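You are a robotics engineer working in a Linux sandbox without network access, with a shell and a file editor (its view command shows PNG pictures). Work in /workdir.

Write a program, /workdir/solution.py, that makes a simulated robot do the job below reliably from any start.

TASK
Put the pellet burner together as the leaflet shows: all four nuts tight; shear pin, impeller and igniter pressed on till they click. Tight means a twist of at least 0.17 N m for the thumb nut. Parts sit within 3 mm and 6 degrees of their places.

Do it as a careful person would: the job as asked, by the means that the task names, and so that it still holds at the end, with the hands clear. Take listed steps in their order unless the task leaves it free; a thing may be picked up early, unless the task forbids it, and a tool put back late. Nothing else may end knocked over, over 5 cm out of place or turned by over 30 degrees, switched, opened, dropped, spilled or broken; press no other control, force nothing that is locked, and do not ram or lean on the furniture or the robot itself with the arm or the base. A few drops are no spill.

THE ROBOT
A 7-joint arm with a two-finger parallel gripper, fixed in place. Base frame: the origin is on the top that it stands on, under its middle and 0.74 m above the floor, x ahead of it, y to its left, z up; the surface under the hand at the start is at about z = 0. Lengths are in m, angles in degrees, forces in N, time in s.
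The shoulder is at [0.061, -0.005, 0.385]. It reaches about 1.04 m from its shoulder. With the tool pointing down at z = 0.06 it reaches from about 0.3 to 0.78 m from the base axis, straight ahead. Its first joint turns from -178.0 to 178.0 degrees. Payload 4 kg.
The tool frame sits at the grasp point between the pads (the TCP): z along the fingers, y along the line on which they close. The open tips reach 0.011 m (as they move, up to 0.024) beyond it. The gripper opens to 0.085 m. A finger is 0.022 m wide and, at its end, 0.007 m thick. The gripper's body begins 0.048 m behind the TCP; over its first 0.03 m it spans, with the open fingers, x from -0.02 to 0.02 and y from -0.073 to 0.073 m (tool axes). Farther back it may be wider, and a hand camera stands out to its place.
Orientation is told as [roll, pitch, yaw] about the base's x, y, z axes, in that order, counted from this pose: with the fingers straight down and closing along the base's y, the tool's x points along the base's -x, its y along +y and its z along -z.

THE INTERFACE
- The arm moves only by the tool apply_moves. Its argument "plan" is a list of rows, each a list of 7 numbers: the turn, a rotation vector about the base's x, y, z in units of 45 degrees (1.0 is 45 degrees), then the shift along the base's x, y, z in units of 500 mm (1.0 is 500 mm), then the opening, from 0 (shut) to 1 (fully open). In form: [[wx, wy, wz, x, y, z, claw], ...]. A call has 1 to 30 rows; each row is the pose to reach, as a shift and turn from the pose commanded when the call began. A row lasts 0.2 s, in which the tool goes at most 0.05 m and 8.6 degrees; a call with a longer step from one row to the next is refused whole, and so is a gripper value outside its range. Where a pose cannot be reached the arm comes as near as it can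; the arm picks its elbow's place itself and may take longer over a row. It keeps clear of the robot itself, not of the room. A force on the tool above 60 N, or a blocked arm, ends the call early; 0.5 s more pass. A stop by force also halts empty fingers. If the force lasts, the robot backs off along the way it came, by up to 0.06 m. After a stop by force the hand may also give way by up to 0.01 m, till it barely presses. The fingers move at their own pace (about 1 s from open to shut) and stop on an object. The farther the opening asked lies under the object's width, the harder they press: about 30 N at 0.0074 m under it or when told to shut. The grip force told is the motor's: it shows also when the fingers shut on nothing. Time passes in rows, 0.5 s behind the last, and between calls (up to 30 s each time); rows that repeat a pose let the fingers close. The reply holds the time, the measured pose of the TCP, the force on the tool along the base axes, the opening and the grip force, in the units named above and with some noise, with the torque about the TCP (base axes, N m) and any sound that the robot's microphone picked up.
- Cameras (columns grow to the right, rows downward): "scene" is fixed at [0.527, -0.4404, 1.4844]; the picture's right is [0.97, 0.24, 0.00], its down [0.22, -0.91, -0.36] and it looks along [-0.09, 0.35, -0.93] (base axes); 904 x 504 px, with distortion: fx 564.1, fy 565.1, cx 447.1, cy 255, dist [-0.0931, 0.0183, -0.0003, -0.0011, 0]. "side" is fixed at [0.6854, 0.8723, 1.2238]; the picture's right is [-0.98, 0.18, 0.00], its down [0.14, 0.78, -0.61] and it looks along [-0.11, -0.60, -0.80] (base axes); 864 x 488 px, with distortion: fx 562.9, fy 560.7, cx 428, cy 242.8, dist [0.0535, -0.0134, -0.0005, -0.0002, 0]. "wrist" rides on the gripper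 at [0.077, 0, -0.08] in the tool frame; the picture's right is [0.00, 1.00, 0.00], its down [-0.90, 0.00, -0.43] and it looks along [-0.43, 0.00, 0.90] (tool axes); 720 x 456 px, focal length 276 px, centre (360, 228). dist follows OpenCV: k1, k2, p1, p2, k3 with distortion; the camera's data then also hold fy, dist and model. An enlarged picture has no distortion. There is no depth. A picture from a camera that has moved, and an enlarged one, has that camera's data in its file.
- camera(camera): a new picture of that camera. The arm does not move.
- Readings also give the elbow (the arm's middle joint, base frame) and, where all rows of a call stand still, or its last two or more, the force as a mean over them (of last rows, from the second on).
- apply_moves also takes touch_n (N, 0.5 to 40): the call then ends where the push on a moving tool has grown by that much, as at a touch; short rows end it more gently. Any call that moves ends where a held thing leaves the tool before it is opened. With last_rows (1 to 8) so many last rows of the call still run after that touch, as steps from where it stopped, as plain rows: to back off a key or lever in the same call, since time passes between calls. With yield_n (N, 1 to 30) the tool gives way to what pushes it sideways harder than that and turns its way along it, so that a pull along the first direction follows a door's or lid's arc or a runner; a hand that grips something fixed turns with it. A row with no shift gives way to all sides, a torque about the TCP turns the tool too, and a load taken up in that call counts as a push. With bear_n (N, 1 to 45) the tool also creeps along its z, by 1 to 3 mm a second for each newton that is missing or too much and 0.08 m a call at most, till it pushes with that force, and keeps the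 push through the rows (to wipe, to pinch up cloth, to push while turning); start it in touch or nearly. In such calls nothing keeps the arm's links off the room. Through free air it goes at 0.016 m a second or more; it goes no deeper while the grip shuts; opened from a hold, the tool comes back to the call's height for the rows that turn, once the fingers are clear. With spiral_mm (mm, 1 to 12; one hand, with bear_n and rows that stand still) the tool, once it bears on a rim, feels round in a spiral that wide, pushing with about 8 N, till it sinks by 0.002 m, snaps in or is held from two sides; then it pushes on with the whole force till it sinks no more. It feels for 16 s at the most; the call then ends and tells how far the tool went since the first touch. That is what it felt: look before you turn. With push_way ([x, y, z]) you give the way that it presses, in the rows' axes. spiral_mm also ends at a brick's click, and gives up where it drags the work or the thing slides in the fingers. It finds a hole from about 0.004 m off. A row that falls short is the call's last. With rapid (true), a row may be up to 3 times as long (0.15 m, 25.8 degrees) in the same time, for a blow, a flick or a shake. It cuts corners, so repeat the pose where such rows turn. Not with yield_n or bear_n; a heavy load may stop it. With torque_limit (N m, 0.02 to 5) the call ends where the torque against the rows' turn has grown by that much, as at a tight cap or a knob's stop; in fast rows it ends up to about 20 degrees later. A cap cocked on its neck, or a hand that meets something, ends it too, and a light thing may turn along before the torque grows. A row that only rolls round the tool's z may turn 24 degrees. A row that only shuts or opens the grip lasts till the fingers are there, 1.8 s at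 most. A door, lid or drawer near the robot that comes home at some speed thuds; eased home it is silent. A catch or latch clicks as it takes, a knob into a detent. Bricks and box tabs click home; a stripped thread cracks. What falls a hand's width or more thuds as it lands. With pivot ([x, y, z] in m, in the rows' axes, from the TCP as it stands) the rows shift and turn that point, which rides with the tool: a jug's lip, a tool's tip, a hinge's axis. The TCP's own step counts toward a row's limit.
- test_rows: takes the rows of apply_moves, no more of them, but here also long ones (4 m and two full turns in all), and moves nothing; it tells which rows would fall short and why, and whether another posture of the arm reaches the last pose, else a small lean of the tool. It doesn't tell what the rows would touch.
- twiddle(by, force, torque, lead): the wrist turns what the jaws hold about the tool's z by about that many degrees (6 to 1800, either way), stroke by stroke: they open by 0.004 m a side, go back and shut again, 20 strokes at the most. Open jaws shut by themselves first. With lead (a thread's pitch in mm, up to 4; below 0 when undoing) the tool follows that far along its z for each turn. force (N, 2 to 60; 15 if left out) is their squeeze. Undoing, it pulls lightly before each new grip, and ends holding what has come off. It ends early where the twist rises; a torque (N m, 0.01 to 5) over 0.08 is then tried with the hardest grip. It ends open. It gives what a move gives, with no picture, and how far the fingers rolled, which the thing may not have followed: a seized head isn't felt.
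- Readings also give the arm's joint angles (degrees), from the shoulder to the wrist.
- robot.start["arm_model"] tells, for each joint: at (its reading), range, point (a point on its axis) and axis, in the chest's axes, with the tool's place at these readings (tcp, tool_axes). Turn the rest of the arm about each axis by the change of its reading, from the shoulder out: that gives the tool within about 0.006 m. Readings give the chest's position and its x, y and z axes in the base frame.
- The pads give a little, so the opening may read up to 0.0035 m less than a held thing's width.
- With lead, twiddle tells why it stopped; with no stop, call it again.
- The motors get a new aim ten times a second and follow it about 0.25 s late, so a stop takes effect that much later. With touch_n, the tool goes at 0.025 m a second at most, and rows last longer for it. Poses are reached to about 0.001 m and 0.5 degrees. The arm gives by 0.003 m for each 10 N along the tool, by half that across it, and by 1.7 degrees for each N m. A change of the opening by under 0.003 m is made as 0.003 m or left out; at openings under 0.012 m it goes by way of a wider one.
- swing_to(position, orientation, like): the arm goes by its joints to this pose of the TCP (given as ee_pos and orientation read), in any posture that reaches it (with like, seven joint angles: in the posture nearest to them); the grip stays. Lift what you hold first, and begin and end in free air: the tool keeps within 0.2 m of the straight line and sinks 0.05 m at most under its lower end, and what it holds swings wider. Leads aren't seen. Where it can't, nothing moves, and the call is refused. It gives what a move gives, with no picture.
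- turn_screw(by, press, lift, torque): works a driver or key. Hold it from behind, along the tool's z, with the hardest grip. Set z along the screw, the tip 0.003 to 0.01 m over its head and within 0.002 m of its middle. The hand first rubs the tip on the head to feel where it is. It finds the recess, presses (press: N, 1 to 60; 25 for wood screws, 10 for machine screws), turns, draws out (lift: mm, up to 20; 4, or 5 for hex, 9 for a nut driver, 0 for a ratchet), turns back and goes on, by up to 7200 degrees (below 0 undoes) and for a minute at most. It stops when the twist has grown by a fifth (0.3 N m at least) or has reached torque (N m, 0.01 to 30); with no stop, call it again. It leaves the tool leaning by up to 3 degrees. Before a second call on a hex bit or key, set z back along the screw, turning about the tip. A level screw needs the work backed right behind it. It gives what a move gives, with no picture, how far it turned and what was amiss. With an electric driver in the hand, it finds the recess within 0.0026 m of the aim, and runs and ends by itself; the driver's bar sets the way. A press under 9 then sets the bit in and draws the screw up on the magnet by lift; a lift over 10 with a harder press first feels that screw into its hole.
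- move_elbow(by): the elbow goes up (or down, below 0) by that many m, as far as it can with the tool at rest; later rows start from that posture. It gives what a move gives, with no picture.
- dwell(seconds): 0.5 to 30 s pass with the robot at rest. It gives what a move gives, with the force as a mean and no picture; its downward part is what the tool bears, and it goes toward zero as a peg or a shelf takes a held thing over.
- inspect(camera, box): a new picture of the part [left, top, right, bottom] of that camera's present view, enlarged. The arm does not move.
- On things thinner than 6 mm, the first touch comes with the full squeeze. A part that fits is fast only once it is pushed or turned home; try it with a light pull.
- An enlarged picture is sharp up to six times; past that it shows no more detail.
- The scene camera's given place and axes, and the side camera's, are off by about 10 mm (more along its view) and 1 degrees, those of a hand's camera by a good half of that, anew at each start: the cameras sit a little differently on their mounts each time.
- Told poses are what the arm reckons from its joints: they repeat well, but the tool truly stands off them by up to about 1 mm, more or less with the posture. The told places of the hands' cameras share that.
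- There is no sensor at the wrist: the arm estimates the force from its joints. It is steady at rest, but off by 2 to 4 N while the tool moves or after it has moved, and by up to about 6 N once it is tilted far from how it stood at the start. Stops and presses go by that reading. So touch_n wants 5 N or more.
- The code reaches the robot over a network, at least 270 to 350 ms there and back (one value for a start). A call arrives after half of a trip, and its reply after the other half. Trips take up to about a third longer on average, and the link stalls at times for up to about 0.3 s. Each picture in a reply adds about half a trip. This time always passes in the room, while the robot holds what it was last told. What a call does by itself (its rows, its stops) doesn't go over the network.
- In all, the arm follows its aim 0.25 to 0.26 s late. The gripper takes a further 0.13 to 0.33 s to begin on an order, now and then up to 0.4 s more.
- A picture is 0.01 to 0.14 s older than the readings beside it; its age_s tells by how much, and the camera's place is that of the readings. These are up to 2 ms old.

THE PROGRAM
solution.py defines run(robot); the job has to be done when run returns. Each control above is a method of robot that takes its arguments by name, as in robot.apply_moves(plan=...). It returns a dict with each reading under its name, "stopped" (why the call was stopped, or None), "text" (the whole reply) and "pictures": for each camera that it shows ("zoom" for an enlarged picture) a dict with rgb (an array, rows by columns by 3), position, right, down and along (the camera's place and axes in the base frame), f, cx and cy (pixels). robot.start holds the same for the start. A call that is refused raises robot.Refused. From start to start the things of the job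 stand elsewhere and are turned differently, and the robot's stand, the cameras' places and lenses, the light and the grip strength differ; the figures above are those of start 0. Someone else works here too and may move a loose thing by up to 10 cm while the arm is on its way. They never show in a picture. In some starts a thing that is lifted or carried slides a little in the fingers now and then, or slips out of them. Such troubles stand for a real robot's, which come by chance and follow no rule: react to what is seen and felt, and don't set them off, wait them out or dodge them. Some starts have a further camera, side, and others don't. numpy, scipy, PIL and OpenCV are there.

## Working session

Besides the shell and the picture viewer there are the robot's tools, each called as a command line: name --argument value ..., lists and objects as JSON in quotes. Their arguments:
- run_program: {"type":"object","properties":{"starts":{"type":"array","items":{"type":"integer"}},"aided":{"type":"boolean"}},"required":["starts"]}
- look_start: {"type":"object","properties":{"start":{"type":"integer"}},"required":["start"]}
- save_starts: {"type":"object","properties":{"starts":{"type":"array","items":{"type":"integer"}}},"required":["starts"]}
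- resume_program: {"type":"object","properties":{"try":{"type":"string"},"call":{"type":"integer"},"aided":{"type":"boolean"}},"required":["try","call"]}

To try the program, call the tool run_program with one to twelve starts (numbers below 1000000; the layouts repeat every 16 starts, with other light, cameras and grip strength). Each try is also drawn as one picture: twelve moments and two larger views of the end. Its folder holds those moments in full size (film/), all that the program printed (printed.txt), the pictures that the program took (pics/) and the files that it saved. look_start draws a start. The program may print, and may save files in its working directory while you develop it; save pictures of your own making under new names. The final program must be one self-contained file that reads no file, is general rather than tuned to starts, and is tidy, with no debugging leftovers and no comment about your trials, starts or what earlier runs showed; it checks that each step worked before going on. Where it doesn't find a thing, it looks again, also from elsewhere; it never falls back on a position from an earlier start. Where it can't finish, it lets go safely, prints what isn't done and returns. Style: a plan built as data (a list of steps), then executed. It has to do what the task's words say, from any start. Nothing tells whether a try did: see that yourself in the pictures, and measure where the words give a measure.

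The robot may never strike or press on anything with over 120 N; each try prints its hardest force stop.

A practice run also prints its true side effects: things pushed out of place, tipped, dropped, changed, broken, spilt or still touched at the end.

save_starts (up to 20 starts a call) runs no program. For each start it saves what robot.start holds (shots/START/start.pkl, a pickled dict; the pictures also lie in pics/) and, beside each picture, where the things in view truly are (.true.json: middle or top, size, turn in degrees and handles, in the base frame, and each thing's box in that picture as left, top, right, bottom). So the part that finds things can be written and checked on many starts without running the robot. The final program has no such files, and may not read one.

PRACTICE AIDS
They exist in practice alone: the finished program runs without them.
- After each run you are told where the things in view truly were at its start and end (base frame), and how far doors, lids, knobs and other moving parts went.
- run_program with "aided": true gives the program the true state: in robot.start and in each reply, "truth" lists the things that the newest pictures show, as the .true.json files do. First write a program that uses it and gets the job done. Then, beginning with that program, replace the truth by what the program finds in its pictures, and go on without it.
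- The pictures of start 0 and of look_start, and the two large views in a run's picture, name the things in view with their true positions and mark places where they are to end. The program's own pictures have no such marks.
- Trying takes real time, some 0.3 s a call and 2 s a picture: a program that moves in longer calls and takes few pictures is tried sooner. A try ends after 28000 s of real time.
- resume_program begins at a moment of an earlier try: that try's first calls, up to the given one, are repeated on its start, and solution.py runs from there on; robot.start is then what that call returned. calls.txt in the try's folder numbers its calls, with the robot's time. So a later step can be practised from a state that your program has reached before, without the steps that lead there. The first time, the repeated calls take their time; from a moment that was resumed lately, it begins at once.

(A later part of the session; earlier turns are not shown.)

```bash
cd /workdir; cat src/f_bench.py
```

```text
# ---------------------------------------------------------------- what is where, and what the arm would touch

@dataclass(eq=False)
class Thing:
    kind: Kind
    pose: np.ndarray
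    score: float = 1.0
    seated: np.ndarray = None      # its pose on the chassis once it is fitted

    @property
    def body(self):
        return self.kind.model, self.pose

    @property
    def middle(self):
        return apply(self.pose, self.kind.model.middle)

    @property
    def corners(self):
        return apply(self.pose, self.kind.model.wire)


CORNER_PICKS = np.array(list(itertools.product((0, 1), (2, 3), (4, 5))))


def gap(boxes, frame, bodies, most):
    """The least distance, up to most, from boxes (rows of x0, x1, y0, y1, z0, z1 in frame) to (model, pose) pairs."""
    low, high = boxes[:, 0::2], boxes[:, 1::2]
    outer_low, outer_high = low.min(0) - most, high.max(0) + most
    corners, back = boxes[:, CORNER_PICKS].reshape(-1, 3), inverse(frame)
    for model, T in bodies:
        M = back @ T
        middle = apply(M, model.middle)
        if np.linalg.norm(middle - np.clip(middle, outer_low, outer_high)) > model.radius:
            continue
        most = min(most, model.distance(apply(inverse(M), corners)).min())
        points = apply(M, model.wire)
        points = points[np.all((points > outer_low) & (points < outer_high), axis=1)][:, None]
        if len(points):
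            over = np.maximum(low - points, points - high)
            most = min(most, (np.linalg.norm(np.maximum(over, 0), axis=2) + np.minimum(over.max(2), 0)).min())
    return most


def bounds(model):
    return np.stack([model.wire.min(0), model.wire.max(0)], 1).reshape(1, 6)


class Bench:
    def __init__(self, kinematics, chassis):
        self.kinematics, self.chassis, self.leaflet, self.things = kinematics, chassis, None, []

    def named(self, name, fitted=False):
        return [thing for thing in self.things if thing.kind.name == name and (thing.seated is not None) == fitted]

    def loose(self):
        return [thing for thing in self.things if thing.seated is None]

    def place_chassis(self, T):
        self.chassis = T
        for thing in self.things:
            if thing.seated is not None:
                thing.pose = T @ thing.seated

    def furniture(self):
        return [(CHASSIS, self.chassis), (BASE, np.eye(4))] + [(LEAFLET, self.leaflet)] * (self.leaflet is not None)

    def bodies(self, but=()):
        return self.furniture() + [thing.body for thing in self.things if thing not in but]

    def obstacles(self, but=()):
        handles = [(MUG_HANDLE, mug.pose) for mug in self.named('mug')]
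        return self.bodies(but) + handles + [(ROOM, self.chassis)]

    def spots(self, step):
        """Places on the table within the arm's reach."""
        spots = apply(self.chassis, grid(0.64, 0.43, 0, step=step) + [0, 0.012, -DECK * MM]) * [1, 1, 0]
        return spots[np.linalg.norm(spots - self.kinematics.shoulder, axis=1) < 1.08]

    def hand_gap(self, tool, opening, but=(), most=0.008):
        return gap(hand_boxes(opening) * MM, tool, self.obstacles(but), most)

    def arm_gap(self, tool):
        """How far the upper arm and the forearm stay from what is tall."""
        joints = self.kinematics.forward(self.kinematics.posture(tool))[1]
        points = dotted(joints[[1, 3]], joints[[3, 5]], 0.02)
        tall = [(ROOM, self.chassis), (MAST, np.eye(4))] + self.furniture()[2:]
        return min(model.distance(apply(inverse(T), points)).min() for model, T in tall) - ARM_RADIUS


# ---------------------------------------------------------------- choosing a hold

LEANS = np.unique(np.outer([1, -1], [0, 2, 5, 8, 12, 16, *range(20, 60, 5), *range(60, 181, 10)]))
PAD_HALF_WIDTH = 11.0
STROKE_PLAY = 0.009  # by which the fingers open between two strokes on a nut
STEEPEST = 0.56      # cosine of the farthest that the fingers may lean from straight down


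@dataclass
class Hold:
    """The tool's pose in a part's frame before and after the pads shut, and the width of the part there."""
    coming: np.ndarray
    tool: np.ndarray
    width: float
    cost: float = 0.0


def tool_tilt(T):
    return 180 - tilt_of(T)


def pad_place(grip, lean, height, down):
    """How far aside and how deep (mm) the pads go, their tips above the ground and the part's lowest free place."""
    aside, sine, cosine = np.array([0, -4, 4, -7, 7, -9, 9]), np.sin(np.radians(lean)), np.cos(np.radians(lean))
    needed = grip.span * abs(sine)
    depth = height - PAD_HALF_WIDTH * abs(down[0]) + aside * down[0] - abs(down[1]) * (grip.width / 2 + 12)
    depth = np.minimum(depth / down[2], max(grip.depth, needed))
    if abs(lean) <= 45 or grip.span:
        corner = PAD_HALF_WIDTH * abs(sine) + aside * sine
        depth = np.minimum(depth, (max(grip.depth, needed) - corner) / max(abs(cosine), 0.1))
        depth[depth * abs(cosine) + corner < needed - 1] = 0
    best = np.argmax(np.minimum(depth, 5) + 0.2 * depth - 0.25 * abs(aside))
    return aside[best], depth[best]


def possible_holds(thing, rolled):
    """The holds that come square on to the thing, or those that come rolled."""
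    ground, holds = thing.corners[:, 2].min(), []
    for grip in thing.kind.grips:
        rolls = [roll for roll in range(-grip.roll, grip.roll + 1, 6) if bool(roll) == rolled]
        for frame, side, slide, roll in itertools.product(grip.frames, grip.headings, grip.slides, rolls):
            centre, leaning = (grip.centre + slide * heading(side + 90)) * MM, turn(roll * heading(side + 90))
            upward = (thing.pose @ frame)[2, :3] @ leaning
            height = (apply(thing.pose @ frame, centre)[2] - ground) / MM - 1.9
            for lean in LEANS[abs(LEANS) <= grip.lean] if abs(upward @ heading(side)) < 0.75 else ():
                square_on = hand_pose(centre, side + 90, lean)[:3, :3]
                down = -upward @ square_on
                aside, depth = pad_place(grip, lean, height, down) if down[2] > STEEPEST else (0, 0)
                if depth > 0.8:
                    reach = pose([-aside * MM, 0, depth * MM - tip_reach(grip.width * MM)])
                    coming, tool = (frame @ pose(centre, R) @ reach for R in (leaning @ square_on, square_on))
                    cost = (min(abs(lean), 180 - abs(lean)) + tool_tilt(thing.pose @ coming)) / 24 + abs(roll) / 6
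                    holds.append(Hold(coming, tool, grip.width * MM, grip.cost + cost + abs(slide) / 25))
    return holds


def backed(tool, distance):
    return shifted(tool, -distance * tool[:3, 2])


def hover_over(thing, tool):
    """The tool drawn back along its fingers until it has the thing in full view."""
    reach = (thing.corners - tool[:3, 3]) @ tool[:3, 2]
    return backed(tool, max(0.06, 0.045 - reach.min()))


def pick_cost(bench, thing, hold, margin=0.8 * MM):
    """What speaks against taking the thing with this hold, and the opening to come with."""
    tool = thing.pose @ hold.coming
    hover = hover_over(thing, tool)
    cost = max(map(bench.kinematics.lift_strain, (tool, hover)))
    if np.isfinite(cost) and bench.arm_gap(tool) > 0.01:
        if gap(hand_boxes(hold.width + 3 * MM) * MM, thing.pose @ hold.tool, [thing.body], MM) < margin - MM:
            return np.inf, None
        for extra, play in enumerate((7, 4.5, 2.5, 1.2)):
            opening = min(hold.width + 2 * (play + angle_between(hold.coming, hold.tool) * hold.width * 5) * MM, FULL_OPENING)
            least = bench.hand_gap(tool, opening, [thing])
            if least > margin and gap(hand_boxes(opening) * MM, tool, [thing.body], MM) > margin - 0.3 * MM:
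                way = min(bench.hand_gap(between(tool, hover, share), opening, [thing]) for share in (0.25, 0.5, 0.75, 1))
                if way > margin + max(3.2 - 1.5 * extra, 0) * MM:
                    return cost + (0, 0.7, 2.5, 8)[extra] + max(0, 5 - way / MM) / 4, opening
    return np.inf, None


def set_cost(bench, thing, tool, width):
    """What speaks against letting go of the thing with the tool there, and the opening for it."""
    cost = max(bench.kinematics.lift_strain(tool), bench.kinematics.strain(backed(tool, 0.045)))
    if np.isfinite(cost) and bench.arm_gap(tool) > 0.01:
        for extra, play in enumerate((5, 2.5)):
            opening = min(width + 2 * play * MM, FULL_OPENING)
            poses = [(tool, width), (tool, opening), (backed(tool, 0.015), opening), (backed(tool, 0.04), opening)]
            least = min(bench.hand_gap(T, span, [thing]) for T, span in poses)
            if least > (1.2 - 0.7 * extra) * MM:
                return cost + 0.7 * extra + max(0, 4 - least / MM) ** 2 / 7, opening
    return np.inf, None


def cheapest(options, further_cost, best=None):
    """Of (cost, option) pairs, the (cost, option, detail) that is cheapest with its further cost, unless best is."""
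    for cost, option in sorted(options, key=lambda pair: pair[0]):
        if best and cost >= best[0]:
            break
        more, detail = further_cost(option)
        if cost + more < (best[0] if best else np.inf):
            best = (cost + more, option, detail)
    return best


def best_rest(kind, hold):
    """How a part that is held so is best let go on the table, to lie as nearly upright as can be; and the cost of that."""
    hand = apply(hold.tool, (hand_boxes(hold.width + 0.01) * MM)[:, CORNER_PICKS].reshape(-1, 3))
    options = []
    for rest in kind.rests:
        T = min((rest @ alike for alike in kind.alike), key=lambda T: tool_tilt(T @ hold.tool))
        short = max(0.0, tool_tilt(T @ hold.tool) - 50)
        T = pose(rotation=turn(short * unit(np.cross(UP, (T @ hold.tool)[:3, 2])))) @ T
        T = shifted(T, -apply(T, kind.model.middle) * [1, 1, 0] - apply(T, kind.model.wire)[:, 2].min() * UP)
        fall = max(0.0, 1.0 - apply(T, hand)[:, 2].min() / MM)
        if short < (42 if 45 < tilt_of(rest) < 135 else 3) and fall < 8:
            cost = tilt_of(rest) / 5 + tool_tilt(T @ hold.tool) / 12 + short / 4 + fall
            options.append((cost, shifted(T, fall * MM * UP), short + fall < 1))
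    return min(options, key=lambda option: option[0], default=(np.inf, None, False))


def crowding(bench, thing, spots):
    """What speaks against having the thing at each of these spots of the table."""
    others = bench.obstacles([thing])[:-1]
    free = np.min([other.distance(apply(inverse(T), spots + 0.004 * UP)) for other, T in others], 0)
    edge = np.min([0.65, 0.42] - np.abs(apply(inverse(bench.chassis), spots)[:, :2]), axis=1)
    radius = np.linalg.norm((spots - bench.kinematics.shoulder)[:, :2], axis=1)
    return np.abs(radius - 0.48) / 0.15 + np.maximum(thing.kind.model.radius + 0.07 - np.minimum(free, edge - 0.04), 0) / 0.02


def free_round(bench, thing, T):
    """How far the thing, at pose T, would be from everything but the table."""
    return gap(bounds(thing.kind.model), shifted(T, 2 * MM * UP), bench.obstacles([thing])[:-1], 0.02)


def parking_place(bench, thing, hold, rest, next_holds):
    """A pose like rest on the table, clear of everything and in easy reach, from where the thing can be taken with one
    of the next holds, if there are any; and the opening to let go with."""
    spots = bench.spots(0.03)
    costs = crowding(bench, thing, spots) + np.linalg.norm(spots - thing.middle, axis=1)
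    options = [(costs[k], pose(spots[k], yaw=yaw) @ rest) for k in np.argsort(costs)[:80:2] for yaw in range(0, 360, 30)]

    def cost_of(T):
        cost, opening = set_cost(bench, thing, T @ hold.tool, hold.width)
        if np.isinf(cost) or free_round(bench, thing, T) < 0.015:
            return np.inf, None
        thing.pose = T
        taken = any(pick_cost(bench, thing, other)[0] < 2 for other in next_holds)
        return cost + 5 * (bool(next_holds) and not taken), opening

    best = cheapest(options, cost_of)
    if best is None:
        raise Trouble(f'there is no room to lay the {thing.kind.name} down')
    return best[1:]


# ---------------------------------------------------------------- working with the finger tips

def fingertip_poses(bench, point):
    """Poses of the shut hand with the lowest edge of its tips at the point, and what speaks against each."""
    bearing = bench.kinematics.bearing(point)
    for side, lean in itertools.product(range(-120, 121, 30), (0, -6, -12, -20, -30, 12, 25)):
        tool = hand_pose(point, bearing + side, lean) @ pose([np.sign(lean) * PAD_HALF_WIDTH * MM, 0, -tip_reach(0)])
        yield abs(lean) / 10 + bench.kinematics.lift_strain(tool), tool


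def best_push(bench, thing):
    """The tool's pose at the start of a push that takes the thing to a freer place, and the shift of that push."""
    options, low = [], thing.corners[:, 2].min()
    for angle, length in itertools.product(range(0, 360, 20), (0.035, 0.07)):
        way = heading(angle)
        gaps = [free_round(bench, thing, shifted(thing.pose, share * length * way)) for share in (0.35, 0.7, 1)]
        if min(gaps) > 0 and gaps[-1] > 5 * MM:
            behind = thing.middle + (((thing.corners - thing.middle) @ way).min() - 0.018) * way
            crowded = crowding(bench, thing, (thing.middle + length * way)[None] * [1, 1, 0])[0]
            for cost, tool in fingertip_poses(bench, np.r_[behind[:2], low + 4 * MM]):
                options.append((crowded + cost / 2, (tool, (length + 0.006) * way)))

    def cost_of(option):
        tool, shift = option
        coming = min(bench.hand_gap(backed(tool, distance), 0) for distance in (0, 0.02, 0.04, 0.08))
        clear = coming > 2 * MM and min(bench.hand_gap(shifted(tool, share * shift), 0, [thing]) for share in (0.5, 1)) > 2 * MM
        return bench.kinematics.strain(shifted(tool, shift)) if clear and bench.arm_gap(tool) > 0.01 else np.inf, None

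    best = cheapest(options, cost_of)
    if best is None:
        raise Trouble(f'the {thing.kind.name} can be neither held nor pushed')
    return best[1]


def best_stroke(bench, nut):
    """The poses of the tool along the longest clockwise stroke that it can give the nut."""
    grip = nut.kind.grips[0]
    head, best = apply(nut.pose, np.array(grip.centre) * MM), (0, None)
    for lean, side in itertools.product(range(0, 30, 4), (0, -30, 30, -60, 60)):
        reach = pose([0, 0, 6 * MM - tip_reach(grip.width * MM)])
        arc = [hand_pose(head, bench.kinematics.bearing(head) + side + angle, -lean) @ reach for angle in range(75, -76, -15)]
        if 10 - lean / 4 > best[0]:
            free = [max(map(bench.kinematics.strain, (T, backed(T, 0.03)))) < 2.5
                    and bench.hand_gap(shifted(T, -7 * MM * UP), grip.width * MM + STROKE_PLAY, [nut]) > 2 * MM for T in arc]
            for good, run in itertools.groupby(zip(free, arc), key=lambda pair: pair[0]):
                poses = [T for _, T in run]
                if good and len(poses) > 2 and len(poses) - 1 - lean / 4 > best[0]:
                    best = (len(poses) - 1 - lean / 4, poses[:len(poses) - 1 + len(poses) % 2])
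    if best[1] is None:
        raise Trouble('there is no room to turn the nut')
    return best[1]
```

```bash
cd /workdir; cat src/h_scout.py src/j_plan.py
```

```text
# ---------------------------------------------------------------- looking

SURE, LIKELY, POSSIBLE = 0.8, 0.55, 0.3      # scores of a match
STATION_HEIGHT = 0.48


def overlap(one, other):
    """Whether two things would take up the same room."""
    if np.linalg.norm(one.middle - other.middle) > one.kind.model.radius + other.kind.model.radius:
        return False
    if {one.kind.name, other.kind.name} in ({'auger', 'rest'}, {'stand', 'pin'}, {'stand', 'igniter'}):
        return False
    outlines = [cv2.convexHull(np.float32(thing.corners[:, :2] / MM)) for thing in (one, other)]
    return cv2.intersectConvexConvex(*outlines)[0] > 0.3 * min(map(cv2.contourArea, outlines))


class Scout:
    """Finds the chassis and the things round it, and keeps their poses true."""

    def __init__(self, hand):
        self.hand, self.kinematics = hand, hand.kinematics
        self.bench, self.leads, self.stations, self.in_stand = None, [], [], set(IN_STAND)

    def station(self, bearing, radius, lean=25.5):
        return hand_pose(self.kinematics.shoulder * [1, 1, 0] + radius * heading(bearing) + STATION_HEIGHT * UP, bearing, lean)

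    def set_up(self):
        """Finds the chassis, and from several pictures of it how the camera sits on its mount."""
        hand, first = self.hand, self.kinematics.bearing(self.hand.tool[:3, 3])
        inward = -35 if first > 0 else 35
        for T in [self.station(first + k * inward, *spot) for spot in ((0.36, 16), (0.46, 25.5)) for k in (0, 1, 2)]:
            hand.swing(T)
            hand.go([T])
            view = hand.look()
            chassis, score = find_chassis(view)
            if score > 0.48:
                self.bench = hand.bench = Bench(self.kinematics, pose([*chassis[:2, 3], DECK * MM], yaw=yaw_of(chassis)))
                if self.calibrate([view]):
                    return
        raise Trouble('the chassis was not found')

    def calibrate(self, views):
        hand, guess = self.hand, self.bench.chassis
        bearing = self.kinematics.bearing(guess[:3, 3])
        fits = [fit_chassis(views[0], guess, 0.028)]
        for side, height in ((-100, 0.27), (0, 0.2), (100, 0.22), (50, 0.3), (-50, 0.22), (0, 0.32)):
            hand.travel(self.kinematics.within_reach(hand_pose([*guess[:2, 3], height], bearing + side)))
            view = hand.look()
            T = fit_chassis(view, guess, 0.028)
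            hit, seen = match(CHASSIS, T, [view])
            if hit > 0.5 and seen > 0.55:
                views, fits = views + [view], fits + [T]
            if len(views) == 4:
                self.bench.chassis, hand.mount = calibrate(views, fits)
                return True
        return False

    def missing(self):
        counts = {kind: kind.count - sum(thing.kind is kind for thing in self.bench.things) for kind in KINDS.values()}
        return [kind for kind, count in counts.items() if count > 0 and kind.name not in self.in_stand]

    def model_of(self, kind):
        return filled_stand(self.in_stand) if kind.name == 'stand' else kind.model

    def next_stations(self):
        """Places to look from, not used before, that together show the whole table."""
        bench, spots = self.bench, self.bench.spots(0.04) + 0.015 * UP
        spots = spots[np.min([model.distance(apply(inverse(T), spots)) for model, T in bench.furniture()], 0) > 0.015]
        options = []
        for bearing, radius, lean in itertools.product(range(-120, 121, 10), (0.3, 0.42, 0.55), (25.5, 10)):
            T = self.station(bearing, radius, lean)
            fresh = all(apart(T, used) > 0.07 for used in self.stations)
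            at_ease = np.isfinite(self.kinematics.strain(T)) and self.kinematics.posture(T)[1] > -12
            if fresh and at_ease and self.hand.room(T) >= TRAVEL_ROOM:
                camera = Camera(T @ WRIST_CAMERA, self.hand.mount, FULL_OPENING)
                near = np.linalg.norm((spots - camera.eye)[:, :2], axis=1) < 0.42
                options.append((T, near & camera.inside(camera.project(spots), 25) & camera.sees(spots, bench.furniture())))
        chosen, unseen = [], np.ones(len(spots), bool)
        while options and len(chosen) < 5:
            T, shown = max(options, key=lambda option: (option[1] & unseen).sum())
            if (shown & unseen).sum() < 8:
                break
            chosen.append(T)
            unseen &= ~shown
        self.stations += chosen
        return sorted(chosen, key=lambda T: self.kinematics.bearing(T[:3, 3]))

    def note_leads(self, view, centre, reach, fallen):
        """Notes where in the view, within reach of centre, each missing thing may lie; if it may have fallen,
        then also on its side or on the chassis."""
        bench, others = self.bench, self.bench.bodies()

        def shown(spots, cover):
            spots = spots[view.inside(view.project(spots), 5)]
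            return spots[~mask_at(view.covered(cover + [view.fingers]), view.project(spots + 0.015 * UP))]

        spots = shown(bench.spots(0.004), others)
        if len(spots) < 100:
            return
        masks = colour_masks(view, spots[::len(spots) // 500 + 1])
        if fallen:
            spots = np.vstack([spots, shown(apply(bench.chassis, grid(0.18, 0.097, 0, step=0.004)), others[1:])])
        spots = spots[np.linalg.norm((spots - centre)[:, :2], axis=1) < reach]
        for kind in self.missing():
            rests = [shifted(kind.rests[0], 3 * MM * UP)] if kind.rolls else kind.rests if fallen else kind.rests[:1]
            for rest in rests:
                found = search(kind, self.model_of(kind), rest, view, masks, spots, others)
                self.leads += [Thing(kind, T, score - tilt_of(rest) / 2000) for score, T in found if score > POSSIBLE]

    def follow_leads(self):
        """Takes the best leads for true; a doubtful one only after a closer look."""
        leads, self.leads, refuted = sorted(self.leads, key=lambda lead: -lead.score), [], []
        for lead in leads:
            doubts = [other for other in refuted if other.kind is lead.kind]
            if lead.kind not in self.missing() or any(overlap(lead, other) for other in self.bench.things + doubts):
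                continue
            if lead.score < SURE and lead.kind.name in ('rest', 'mug'):
                if lead.score > LIKELY:
                    self.admit(lead)
            elif lead.score >= SURE or (len(doubts) < 3 and self.visit(lead)):
                self.admit(lead)
            else:
                refuted.append(lead)

    def admit(self, thing):
        self.bench.things.append(thing)
        if thing.kind.name == 'stand':
            self.bench.things += [Thing(KINDS[name], thing.pose @ IN_STAND[name]) for name in sorted(self.in_stand)]

    def visit(self, thing, attempt=0):
        self.hand.travel(self.hand.viewpoint(thing.middle, 0.26, attempt))
        return self.refit(thing, self.hand.look(thing.corners, 0.02), 8 * MM) > LIKELY

    def refit(self, thing, view, reach):
        """Fits a lying thing anew within reach of its pose, and tells how well it matches."""
        kind, model = thing.kind, self.model_of(thing.kind)
        others = self.bench.furniture() if kind.name == 'stand' else self.bench.bodies([thing])
        flat = abs(thing.pose[2, 2]) > 0.997 and not kind.rolls
        shifts, trials = grid(reach, reach, 0, step=1.5 * MM), []
        for roll in range(0, 360, 20) if kind.rolls else (0,):
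            rolled = thing.pose @ pose(rotation=turn([roll, 0, 0]))
            turns = [turned(rolled, yaw * UP, thing.middle) for yaw in ((0, -4, 4, -8, 8) if kind.period or not flat else (0,))]
            scores = np.array([scan(model, T, shifts, view, 1.2 * MM, model.radius / 20, others) for T in turns])
            best, shift = np.unravel_index(scores.argmax(), scores.shape)
            trials.append((scores.max(), shifted(turns[best], shifts[shift])))
        stray = spread(3, 3, 0.4, 0.4, 0.4, 4) if flat else spread(3, 3, 2, 4 + 8 * kind.rolls, 4, 4)
        fits = []
        for _, T in sorted(trials, key=lambda trial: -trial[0])[:6]:
            T = refine(model, T, [view], stray, (3, 2, 1.5, 1, 1), others, turn(yaw_of(T) * UP))
            hit, seen = match(model, T, [view], others)
            fits.append((hit / kind.usual * min(1, seen / 0.5), T))
        thing.score, T = max(fits, key=lambda fit: fit[0])
        if thing.score > LIKELY:
            thing.pose = T
        return thing.score

    def needed(self):
        return [kind for kind in self.missing() if kind.name not in ('rest', 'mug')]

    def survey(self, fallen=False):
        """Looks over the whole table, from new places each time, until all parts are found."""
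        self.stations = []
        for attempt in range(3):
            views = []
            for T in self.next_stations():
                with contextlib.suppress(Trouble):
                    self.hand.travel(T)
                    views.append(self.hand.panorama())
            if self.bench.leaflet is None and views:
                self.bench.leaflet = find_leaflet(self.bench.chassis, views)
            while views:
                self.note_leads(views[-1], views.pop().eye, 0.55, fallen or attempt == 2)
            self.follow_leads()
            if not self.needed():
                return
        raise Trouble('not found: ' + ', '.join(kind.name for kind in self.needed()))

    def forget(self, thing):
        """Gives a thing up for lost, with the stand and all in it if it is one of these."""
        names = self.in_stand | {'stand'}
        lost = [other for other in self.bench.things if other.kind.name in names] if thing.kind.name in names else [thing]
        self.bench.things = [other for other in self.bench.things if other not in lost]

    def look_round(self, place):
        """Finds anew what is missing or has been moved: round this place first, then everywhere."""
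        place = place * [1, 1, 0]
        for attempt in range(2):
            self.hand.travel(self.hand.viewpoint(place, 0.36, attempt))
            view = self.hand.panorama()
            for thing in self.bench.loose():
                near = np.linalg.norm((thing.middle - place)[:2]) < 0.22 and thing.kind.name not in self.in_stand
                shown = view.sees(thing.corners, self.bench.bodies([thing])).mean() > 0.8
                if near and shown and self.refit(thing, view, 4 * MM) < LIKELY:
                    self.forget(thing)
            self.note_leads(view, place, 0.3, True)
            self.follow_leads()
            if not self.needed():
                return
        self.survey(True)

    def find_again(self, thing):
        self.forget(thing)
        self.look_round(thing.middle)

    def follow_up(self, thing):
        """Finds out from here how a thing lies that has just been let go or pushed, and looks for it if it is gone."""
        if self.refit(thing, self.hand.look(thing.corners, 0.02), 12 * MM) < LIKELY:
            self.find_again(thing)
# ---------------------------------------------------------------- the plan

@dataclass
class Step:
    part: str
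    seat: np.ndarray        # on the host, or else on the chassis
    entry: float            # mm over the seat at which the part first meets something
    host: str = None
    guide: str = None       # a part whose hole it passes on its way to the seat
    fasten: str = None      # the method of Fitter that makes it fast
    tight: float = 0.0      # mm over the seat at which it may stand until then
    drops: tuple = (0,)     # mm over the seat at which it may be let go
    feel: bool = True       # whether it may be slid about on a rim to find the way in


PLAN = [
    Step('fan', at_mm(*FAN_AT, 0), 46),
    Step('pot', at_mm(*POT_AT, -45), 45),
    Step('guard', at_mm(*FAN_AT, 25), 21),
    *(Step('nut', at_mm(*at, 33), 13, fasten='screw_down', tight=6.5) for at in FAN_STUDS),
    *(Step('nut', at_mm(*at, 3), 14.2, fasten='screw_down', tight=6.5) for at in POT_STUDS),
    Step('bearing', at_mm(-63.7, AXIS, 0), 7),
    Step('motor', at_mm(-145.6, AXIS, 0), 16.1),
    Step('auger', at_mm(43.1, 0, 18.4), 17, 'motor', drops=(0, 4, 6, 8, 10, 12, 14), feel=False),
    Step('impeller', at_mm(0, 6, 62.5), 12.1, 'motor', fasten='press_home', tight=3),
    Step('pin', at_mm(43.1, 0, 6.5), 17.8, 'motor', 'auger', fasten='press_home', tight=2.5),
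    Step('cover', at_mm(12, AXIS, 0), 32),
    Step('igniter', at_mm(*IGNITER_AT, -48), 48, fasten='press_home', tight=8),
    Step('spreader', at_mm(0, 0, 50.8), 8.5, 'pot'),
    Step('funnel', at_mm(-34.2, 0, 39), 8, 'cover'),
]
ATTEMPTS = 10


def carry_out(fitter):
    for _ in range(ATTEMPTS):
        try:
            return fitter.fit()
        except Trouble as trouble:
            print(f'{fitter.step.part}: {trouble}')
    raise Trouble(f'the {fitter.step.part} could not be fitted')


def withdraw(hand, fitter):
    """Lays down what is held and takes the hand up and clear."""
    with contextlib.suppress(Trouble):
        if hand.load and hand.holds():
            fitter.free_hand()
    with contextlib.suppress(Trouble):
        if hand.load:
            fitter.let_go(min(hand.load_width + 0.01, FULL_OPENING))
        hand.go([raised(hand.aim, hand.aim[2, 3] + 0.06), hand.kinematics.within_reach(raised(hand.aim, 0.3))])


def run(robot):
    hand = Hand(robot)
    scout, fitter, left = Scout(hand), None, list(PLAN)
    try:
        scout.set_up()
        scout.survey()
        while left:
            fitter = Fitter(hand, scout, left[0])
            carry_out(fitter)
            left.pop(0)
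        print('The burner is put together.')
    except Trouble as trouble:
        print(f'Stopped, as {trouble}. Not fitted: {", ".join(step.part for step in left)}.')
    withdraw(hand, fitter)
```

```bash
cd /workdir; cat src/i_fitter.py; cat dev/z_log.py dev/z_short.py
```

```text
# ---------------------------------------------------------------- taking and fitting parts

TOUCH = 6.0                # N
PRESSES = (18, 28, 38)     # N, tried in turn on a part that has to click
CLICKS = ('click', 'snap')
HOVER = 8.0                # mm between a carried part and its seat's entry while it is lined up
TIGHT = 0.27               # N m
PITCH = 1.0                # mm


@dataclass
class Release:
    """How a part is let go: its turn in the seat, how many mm above it, and the opening."""
    turn: np.ndarray
    drop: float
    opening: float


class Fitter:
    """Carries out one step of the plan.  After a Trouble, fit goes on from wherever the part then is."""

    def __init__(self, hand, scout, step):
        self.hand, self.scout, self.bench, self.step = hand, scout, hand.bench, step
        self.parkings = self.entries = self.fastenings = 0

    def fit(self):
        step = self.step
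        waiting = [thing for thing in self.bench.named(step.part) if self.in_place(thing, step.tight)]
        if waiting and not self.hand.load and self.fastenings < 2:
            thing = waiting[0]
        else:
            self.take()
            thing, self.fastenings = self.put_in(), 0
        self.check(thing, step.tight)
        if step.fasten:
            self.fastenings += 1
            getattr(self, step.fasten)(thing)
            self.check(thing, 0)
        thing.pose = shifted(self.seated_like(thing), (thing.pose - self.seat())[:3, 3] * [1, 1, 0])
        thing.seated = inverse(self.bench.chassis) @ thing.pose

    # ---- the seat

    def seat(self):
        hosts = self.bench.named(self.step.host, fitted=True)
        host = hosts[0].pose if hosts else self.bench.chassis
        return pose(host[:3, 3], yaw=yaw_of(host)) @ self.step.seat

    def mouth(self):
        """The seat, moved sideways under the hole of the step's guide."""
        guides, seat = self.bench.named(self.step.guide, fitted=True), self.seat()
        return shifted(seat, (guides[0].pose - seat)[:3, 3] * [1, 1, 0]) if guides else seat

    def seated_like(self, thing):
        """The pose in the seat that is headed as the thing is now."""
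        seat = min((self.seat() @ alike for alike in thing.kind.alike), key=lambda T: angle_between(T, thing.pose))
        return turned(seat, turn_of(thing.pose @ inverse(seat)) * UP, seat[:3, 3])

    def height_of(self, thing):
        """How many mm the thing stands over its seat."""
        return (thing.pose - self.seat())[2, 3] / MM

    def in_place(self, thing, too_high):
        miss = (thing.pose - self.seat())[:3, 3] / MM
        miss[2] -= np.clip(miss[2], 0, too_high)
        seats = [self.seated_like(thing)] if thing.kind.period <= 60 else [self.seat() @ alike for alike in thing.kind.alike]
        return np.linalg.norm(miss) < 2.6 and min(angle_between(T, thing.pose) for T in seats) < (8 if too_high else 5)

    def sight_seat(self, views):
        """Measures the chassis and the parts that the seat is on from here."""
        bench = self.bench
        others = [thing.body for thing in bench.things]
        bench.place_chassis(refine(CHASSIS, bench.chassis, views, spread(2, 2, 1, 0.02, 0.02, 0.3), (3, 2, 1.2, 0.8, 0.8), others))
        for host in bench.named(self.step.host, fitted=True) + bench.named(self.step.guide, fitted=True):
            host.pose = refine(*host.body, views, spread(0.7, 0.7, 0.2, 0.1, 0.1, 1), (2, 1.2, 0.8, 0.6), bench.bodies([host]))

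    def check(self, thing, too_high):
        """Makes sure, by looking from here and if need be from elsewhere, that a part which has been let go is in place."""
        hand, model, guess = self.hand, thing.kind.model, self.seated_like(thing)
        lifts, others = np.arange(-2, 12, 0.7)[:, None] * MM * UP, self.bench.bodies([thing])
        for attempt in range(3):
            thing.pose = guess
            if attempt:
                hand.travel(hand.viewpoint(thing.middle, 0.22, attempt))
            view = hand.look(thing.corners, 0.012)
            scores = scan(model, guess, lifts, view, MM, model.radius / 25, others) - 8 * abs(lifts[:, 2] - 0.6 * too_high * MM)
            thing.pose = refine(model, shifted(guess, lifts[scores.argmax()]), [view], spread(0.7, 0.7, 1.5, 1, 1, 2),
                                (2.5, 1.8, 1.2, 0.8, 0.8), others)
            thing.score = match(model, thing.pose, [view], others)[0] / thing.kind.usual
            if thing.score > LIKELY and self.in_place(thing, too_high):
                return
        self.scout.follow_up(thing)
        raise Trouble(f'the {thing.kind.name} does not sit in its place')

    # ---- choosing a hold

    def release_for(self, thing, hold, known):
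        """The cost of fitting a thing that is held so, and how to let go of it; known keeps what was worked out."""
        seat, drops, best = self.seat(), self.step.drops, (np.inf, None)
        for drop, alike in itertools.product(drops, thing.kind.alike):
            tool, fall = shifted(seat, drop * MM * UP) @ alike @ hold.tool, 2 * drop / max(4, *drops)
            if fall < best[0] and -tool[2, 2] > STEEPEST:
                key = (tuple(np.round(tool[:3] * [300, 300, 300, 3000]).ravel()), hold.width)
                if key not in known:
                    known[key] = set_cost(self.bench, thing, tool, hold.width)
                cost, opening = known[key]
                if cost + fall < best[0]:
                    best = (cost + fall, Release(alike, drop, opening))
        return best

    def release(self):
        """How to let go of the load in its seat; None if it cannot be fitted as it is held."""
        return self.release_for(self.hand.load, self.hand.hold(), {})[1]

    def choose(self):
        """The part for this step, a hold on it and the opening to come with.  If no hold lets it be fitted well,
        the hold is one with which it can be laid down better.  None if there is no hold at all."""
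        known, things = {}, self.bench.named(self.step.part)

        def to_seat(option):
            later = self.release_for(*option, known)[0]
            cost, opening = pick_cost(self.bench, *option) if np.isfinite(later) else (np.inf, None)
            return cost + later, opening

        def to_table(option):
            later = best_rest(option[0].kind, option[1])[0]
            cost, opening = pick_cost(self.bench, *option) if np.isfinite(later) else (np.inf, None)
            return cost + later, opening

        best = None
        for rolled in (False, True):
            if best is None or best[0] > 6:
                options = [(hold.cost, (thing, hold)) for thing in things for hold in possible_holds(thing, rolled)]
                best = cheapest(options, to_seat, best)
                best = cheapest([(cost + 7 + 5 * self.parkings, option) for cost, option in options], to_table, best)
        return best and (*best[1], best[2])

    def fitting_holds(self, thing):
        """Some of the best holds with which the thing, lying as it does, could be fitted."""
        known, holds = {}, sorted(possible_holds(thing, False), key=lambda hold: hold.cost)
        good = (hold for hold in holds if self.release_for(thing, hold, known)[0] < 5)
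        return list(itertools.islice(good, 0, 72 if thing.kind.period <= 60 else 12, 6 if thing.kind.period <= 60 else 1))

    # ---- taking

    def take(self):
        """Ends with the part in the hand, held so that it can be fitted."""
        hand = self.hand
        if hand.load and hand.holds() and self.entries < 2 and self.release() and hand.lift_off():
            return
        for _ in range(5):
            self.free_hand()
            if not self.bench.named(self.step.part):
                self.scout.survey(fallen=True)
            choice = self.choose()
            if choice is None:
                self.push_clear(self.bench.named(self.step.part)[0])
            else:
                self.fetch(*choice)
                if self.release():
                    return
        raise Trouble(f'the {self.step.part} cannot be held so that it fits')

    def reach_in(self, hover, tool):
        hand = self.hand
        hand.go([hover, between(hover, tool, 0.25)])
        if not hand.follow([tool], step=0.005, touch_n=TOUCH):
            hand.go([hover])
            self.scout.look_round(tool[:3, 3])
            raise Trouble('the fingers met something on their way')

    def fetch(self, thing, hold, opening):
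        hand, name = self.hand, thing.kind.name
        hand.travel(hover_over(thing, thing.pose @ hold.coming))
        hand.grip(opening)
        if self.scout.refit(thing, hand.look(thing.corners, 0.03), 12 * MM) < LIKELY:
            self.scout.find_again(thing)
            raise Trouble(f'the {name} was not where it had been')
        cost, opening = pick_cost(self.bench, thing, hold, 0.2 * MM)
        if not np.isfinite(cost):
            raise Trouble(f'the {name} needs another hold')
        if abs(opening - hand.opening) > MM:
            hand.grip(opening)
        tool = thing.pose @ hold.coming
        hover = hover_over(thing, tool)
        self.reach_in(hover, tool)
        miss = (inverse(hand.tool) @ tool)[:3, 3] * [1, 0, 1]
        hand.load_width, self.entries = hold.width, 0
        hand.grip(0.0)
        if not hand.holds():
            hand.grip(opening)
            hand.go([hover])
            raise Trouble(f'the fingers did not close on the {name}')
        hand.load, hand.in_hand = thing, pose(miss) @ inverse(hold.tool)
        self.scout.in_stand.discard(name)
        if not hand.lift_off():
            raise Trouble(f'the {name} did not come up')
        self.gauge(hand.look(thing.corners, 0.015))

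    def push_clear(self, thing):
        """Pushes a thing that cannot be held where it lies to a freer place."""
        hand = self.hand
        tool, shift = best_push(self.bench, thing)
        hand.travel(backed(tool, 0.08))
        hand.grip(0.0)
        self.reach_in(backed(tool, 0.08), tool)
        hand.follow([shifted(tool, shift)], step=0.005, touch_n=SNAG)
        thing.pose = shifted(thing.pose, (hand.tool - tool)[:3, 3] * [1, 1, 0] - 0.006 * unit(shift))
        back = shifted(hand.aim, -0.006 * unit(shift))
        hand.go([back, backed(back, 0.08)])
        hand.grip(0.06)
        self.scout.follow_up(thing)

    def gauge(self, view):
        """Measures how the load lies in the fingers, where it may have slid."""
        hand, load = self.hand, self.hand.load
        model, axes, guess = load.kind.model, view.tool[:3, :3], view.tool @ hand.in_hand
        pads = apply(inverse(guess), view.tool[:3, 3] + 0.015 * axes[:, 2])
        shifts, slid = grid(0.012, 0, 0.012, step=MM) @ axes.T, guess
        for axis, angles in ((1, (5, 10, 16)), (0, (3, 6, 12, 18)), (2, (3, 6))):
            trials = []
            for angle in (0, *angles, *np.negative(angles)):
                T = turned(slid, angle * axes[:, axis], apply(slid, pads))
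                scores = scan(model, T, shifts, view, MM, model.radius / 25, ()) - 4 * np.linalg.norm(shifts, axis=1)
                trials.append((scores.max() - abs(angle) / 400, shifted(T, shifts[scores.argmax()])))
            slid = max(trials, key=lambda trial: trial[0])[1]
        others = self.bench.bodies([load])
        fits = [refine(model, T, [view], stray, (2.5, 1.8, 1.2, 0.8, 0.6, 0.6), others, axes, pivot=pads)
                for T, stray in ((guess, spread(1, 0.5, 0.4, 0.7, 1.2, 1)), (slid, spread(4, 1, 4, 2, 6, 2)))]
        scores = [match(model, T, [view], others)[0] / load.kind.usual for T in fits]
        best = int(scores[1] > scores[0] + 0.08)
        if scores[best] < 0.4:
            raise Trouble(f'the {load.kind.name} is not seen in the fingers')
        hand.in_hand, load.pose = inverse(view.tool) @ fits[best], fits[best]

    # ---- letting go

    def sink(self, by):
        """Lowers the load by that many mm, or until it bears."""
        hand = self.hand
        hand.follow([shifted(hand.aim, -by * MM * UP)], step=0.003, touch_n=TOUCH)
        if not hand.holds():
            raise Trouble(f'the {hand.load.kind.name} has left the fingers')

    def let_go(self, opening, back=0.02):
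        hand, thing = self.hand, self.hand.load
        hand.load = None
        hand.grip(opening)
        hand.go([backed(hand.aim, back)], step=0.015)
        return thing

    def lay_aside(self):
        """Lays the load on a free place of the table, as nearly upright as its hold allows."""
        hand, load, hold = self.hand, self.hand.load, self.hand.hold()
        _, rest, stays = best_rest(load.kind, hold)
        if rest is None:
            rest = shifted(load.pose, -load.middle * [1, 1, 0] - load.corners[:, 2].min() * UP)
        load.pose = pose(load.middle * [1, 1, 0]) @ rest
        place, opening = parking_place(self.bench, load, hold, rest, self.fitting_holds(load) if stays else [])
        hand.travel(shifted(place, 0.025 * UP) @ hold.tool)
        self.sink(28)
        self.parkings += 1
        self.scout.follow_up(self.let_go(opening, 0.05))

    def free_hand(self):
        """Gets rid of what the hand still holds, or finds what it has lost."""
        hand = self.hand
        if hand.load and hand.holds() and hand.lift_off():
            self.lay_aside()
        elif hand.load:
            self.scout.follow_up(self.let_go(min(hand.load_width + 0.01, FULL_OPENING), 0.04))

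    # ---- putting in

    def line_up(self):
        """Brings the load over the mouth of its seat, and tells how to let go of it."""
        hand, load = self.hand, self.hand.load
        for _ in range(4):
            release = self.release()
            if release is None:
                raise Trouble(f'the {load.kind.name} cannot be fitted as it is held')
            above = at_mm(0, 0, self.step.entry + HOVER) @ release.turn
            hand.travel(self.mouth() @ above @ inverse(hand.in_hand), touch_n=TOUCH + 3)
            close = hand.look(np.vstack([load.corners, load.corners - HOVER * MM * UP]), 0.008)
            self.gauge(close)
            self.sight_seat([close, hand.look()])
            wanted = self.mouth() @ above
            if apart(wanted, load.pose) < 2.5 * MM and angle_between(wanted, load.pose) < 2.5:
                return release
        raise Trouble(f'the {load.kind.name} does not come into line')

    def pass_down(self, over, start, end, low_enough):
        """Takes the load to start mm above the pose over and lowers it to end; on a rim it feels round for the way in.
        Tells whether it came low enough."""
        hand, load = self.hand, self.hand.load
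        tool = shifted(over, start * MM * UP) @ inverse(hand.in_hand)
        hand.go([tool])
        hand.settle(tool)
        self.sink(self.height_of(load) - end)
        if self.height_of(load) > low_enough and self.step.feel:
            hand.send([hand.aim] * 2, bear_n=8, spiral_mm=3, push_way=[0, 0, -1])
            self.sink(self.height_of(load) - end)
        return self.height_of(load) <= low_enough

    def put_in(self):
        """Lowers the load into its seat as far as it goes freely, and lets go of it."""
        hand, step = self.hand, self.step
        self.entries += 1
        for _ in range(3):
            release, hand.told = self.line_up(), ''
            start, through = max(step.entry, release.drop) + 2.5, True
            if step.guide:
                through = self.pass_down(self.mouth() @ release.turn, start, step.entry / 2, step.entry / 2 + 2)
                start = self.height_of(hand.load)
            if through and self.pass_down(self.seat() @ release.turn, start, release.drop or -2.5, release.drop + step.tight + 2):
                return self.let_go(release.opening)
            hand.go([shifted(hand.aim, (step.entry + HOVER - self.height_of(hand.load)) * MM * UP)], step=0.01)
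        raise Trouble(f'the {step.part} does not go in')

    # ---- making fast

    def press_home(self, thing):
        """Presses on the part's top with the shut fingers until it clicks."""
        hand, bench = self.hand, self.bench
        if hand.was_told(*CLICKS):
            return
        height = self.height_of(thing)
        poses = fingertip_poses(bench, apply(thing.pose, thing.kind.model.high * UP))
        best = cheapest([(cost + angle_between(T, hand.aim) / 200, T) for cost, T in poses],
                        lambda T: (0 if bench.hand_gap(shifted(T, -(height + 1) * MM * UP), 0, [thing]) > 3 * MM else np.inf, None))
        if best is None:
            raise Trouble(f'there is no room to press the {thing.kind.name}')
        tool = best[1]
        hand.go([backed(hand.aim, 0.015)])
        hand.travel(shifted(tool, 0.008 * UP))
        hand.grip(0.0)
        for force in PRESSES:
            if not hand.was_told(*CLICKS):
                hand.follow([shifted(tool, -(height + 3 + 0.35 * force) * MM * UP)], step=0.0015, touch_n=force)
        hand.go([shifted(tool, 0.015 * UP)])
        hand.grip(0.035)
        if not hand.was_told(*CLICKS):
            raise Trouble(f'the {thing.kind.name} does not click')

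    def screw_down(self, nut):
        """Turns the nut down its stud, stroke by stroke, until two strokes in a row end at the full twist."""
        hand, stroke = self.hand, best_stroke(self.bench, nut)
        width, angle = nut.kind.grips[0].width * MM, 15 * (len(stroke) - 1)
        height, sunk, stops = self.height_of(nut), 0.0, 0
        hand.travel(backed(stroke[0], 0.03))
        hand.grip(width + STROKE_PLAY)
        self.reach_in(backed(stroke[0], 0.03), stroke[0])
        while stops < 2 and sunk < height + 3:
            poses = [shifted(T, -min(sunk, height + 0.5) * MM * UP) for T in stroke]
            if angle_between(hand.aim, poses[0]) > 2:
                hand.go(poses[int(angle_between(hand.aim, poses[0]) / 15 + 0.5)::-1], angle=self.pace(stroke))
            hand.grip(0.0)
            near = sunk > height - 1.2
            whole = hand.follow(poses[1:], angle=4 if near else self.pace(stroke), torque_limit=TIGHT)
            turned_by = angle_between(hand.tool, poses[0])
            stops = 0 if whole else stops + 1 if turned_by < 40 else 1
            sunk += PITCH * turned_by / 360
            hand.grip(width + STROKE_PLAY)
        hand.go([backed(hand.aim, 0.025)])
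        nut.pose = shifted(nut.pose, -min(sunk, height) * MM * UP)
        if stops < 2 or sunk < height - 1.5:
            raise Trouble('the nut does not come tight')

    @staticmethod
    def pace(stroke):
        return 22 if tool_tilt(stroke[0]) < 1 else 8
import resource, time, traceback, pickle
np.set_printoptions(precision=2, suppress=True, linewidth=200)
_LOG = open('log.txt', 'w')
_NAMES = {'fire pot': 'pot', 'flame spreader': 'spreader', 'combustion fan': 'fan', 'fan guard': 'guard', 'auger motor': 'motor', 'nylon bearing': 'bearing', 'auger': 'auger', 'auger cover': 'cover', 'pellet funnel': 'funnel', 'thumb nut': 'nut', 'cooling impeller': 'impeller', 'igniter rod': 'igniter', 'shear pin': 'pin'}
_S = dict(n=0, pic=0, truth=[], t=0)
def log(*a):
    print(f"[{_S['n']} {_S['t']:.0f}s]", *a, file=_LOG, flush=True)
def _show(T): return f"({T[0,3]*1e3:.1f} {T[1,3]*1e3:.1f} {T[2,3]*1e3:.1f} | {np.round(turn_of(pose(yaw=-yaw_of(T))@T)[:2],1)} {yaw_of(T):.1f})"
def _diff(A, B): return f"d{(A[:3,3]-B[:3,3])*1e3} r{turn_of(A@inverse(B))}"
def _vs(thing):
    c = [t for t in _S['truth'] if _NAMES.get(t['name']) == thing.kind.name]
    if not c: return ''
    t = min(c, key=lambda t: np.linalg.norm(thing.middle - t['centre']))
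    return f"vs-truth {(thing.middle - t['centre'])*1e3} yaw {wrap(yaw_of(thing.pose)-t['yaw'], thing.kind.period or 1):.0f} tilt {t['tilt']}"
class _Robot:
    def __init__(s, r): s.r, s.start, s.Refused = r, r.start, r.Refused
    def __getattr__(s, name):
        def f(**kw):
            _S['n'] += 1
            try: rep = getattr(s.r, name)(**kw)
            except s.Refused as e:
                log('REFUSED', name, str(e)[:300]); raise
            if rep.get('truth'): _S['truth'] = rep['truth']['things'] if isinstance(rep['truth'], dict) else rep['truth']
            if 't' in rep: _S['t'] = rep['t']
            if 'ee_pos' in rep:
                opts = {k: v for k, v in kw.items() if k not in ('plan', 'position', 'orientation', 'like')}
                extra = [l for l in rep['text'].split('\n') if l.split(':')[0] not in ('t', 'ee_pos', 'orientation', 'force', 'moment', 'grip_width', 'grip_force', 'joint angles', 'elbow', 'chest position', 'chest axes', 'truth', "joints allow a turn about the tool's z of") and l.strip()]
                log('   .', name, len(kw.get('plan', [])) or '', opts or '', 'p', (np.array(rep['ee_pos']) * 1e3).round(1), 'F', np.round(rep['force'], 0), 'Mz %.2f' % rep['moment'][2], 'w %.1f' % (rep['grip_width'] * 1e3), 'g %.0f' % rep['grip_force'], 'q', np.round(rep['joint angles']).astype(int), 'STOP' if rep['stopped'] else '', ' | '.join(extra).replace('; the commanded pose now lies on the row\'s line, as far along as the tool got', '').replace('the force on the tool changed by as much as was asked', 'touch')[:600])
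            return rep
        return f
def _wrap(cls, name, after=None, before=None):
    old = getattr(cls, name)
    def new(self, *a, **k):
        t0 = time.process_time()
        b = before(self, *a, **k) if before else None
        try: r = old(self, *a, **k)
        except Trouble as e:
            raise
        if after: log(name, after(self, r, b, *a, **k), '' if time.process_time() - t0 < 2 else 'cpu %.0f' % (time.process_time() - t0))
        return r
    setattr(cls, name, new)
_wrap(Scout, 'set_up', lambda s, r, b: f"{_show(s.bench.chassis)} mount {s.hand.mount[:3,3]*1e3} {turn_of(s.hand.mount)}")
_wrap(Scout, 'survey', lambda s, r, b, *a: f"stations {len(s.stations)} " + ' '.join(f"{t.kind.name}:{t.score:.2f}" for t in s.bench.things))
_wrap(Scout, 'look_round', lambda s, r, b, t: str(t*1e3))
_wrap(Scout, 'refit', lambda s, r, b, t, *a: f"{t.kind.name} {r:.2f} {_show(t.pose)} {_diff(t.pose, b)} {_vs(t)}", lambda s, t, *a: t.pose)
_wrap(Fitter, 'choose', lambda s, r, b: f"== {s.step.part} " + (f"hold {_show(r[1].coming @ inverse(pose(rotation=FINGERS_DOWN)))} w {r[1].width*1e3:.0f} cost {r[1].cost:.1f} open {r[2]*1e3:.0f}" if r else 'NONE'))
_wrap(Fitter, 'gauge', lambda s, r, b, v: f"{_diff(s.hand.in_hand, b)} m {np.round(match(*s.hand.load.body, [v], s.bench.bodies([s.hand.load])), 2)} {_vs(s.hand.load)}", lambda s, v: s.hand.in_hand)
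_wrap(Fitter, 'sight_seat', lambda s, r, b, v: f"{_diff(s.seat(), b)} mouth {(s.mouth()-s.seat())[:2,3]*1e3} m {np.round(match(CHASSIS, s.bench.chassis, v, [t.body for t in s.bench.things]), 2)}", lambda s, v: s.seat())
_wrap(Fitter, 'sink', lambda s, r, b, by: f"by {by:.1f} -> {s.height_of(s.hand.load):.1f} off {(s.hand.load.pose - s.seat())[:2,3]*1e3}")
_wrap(Fitter, 'check', lambda s, r, b, t, th: f"sits {t.kind.name} {t.score:.2f} {_show(inverse(s.bench.chassis) @ t.pose)} {_diff(t.pose, s.seated_like(t))} {_vs(t)}")
_wrap(Fitter, 'push_clear', lambda s, r, b, t: '')
_match = match
def match(model, T, views, others=()):
    _S['last'] = _match(model, T, views, others)
    return _S['last']
_wrap(Fitter, 'lay_aside', lambda s, r, b: '')
print = lambda *a, _p=print, **k: _p(*a, **k) if k else (_p(*a), log('PRINT', *a))
_run = run
def run(robot):
    try: _run(_Robot(robot))
    except Exception:
        log(traceback.format_exc()); print(traceback.format_exc()[-600:])
    log('END rss', resource.getrusage(0).ru_maxrss // 1000, 'cpu', int(time.process_time()))
PLAN = [s for s in PLAN if s.part not in ('nut', 'fan', 'guard')]
```

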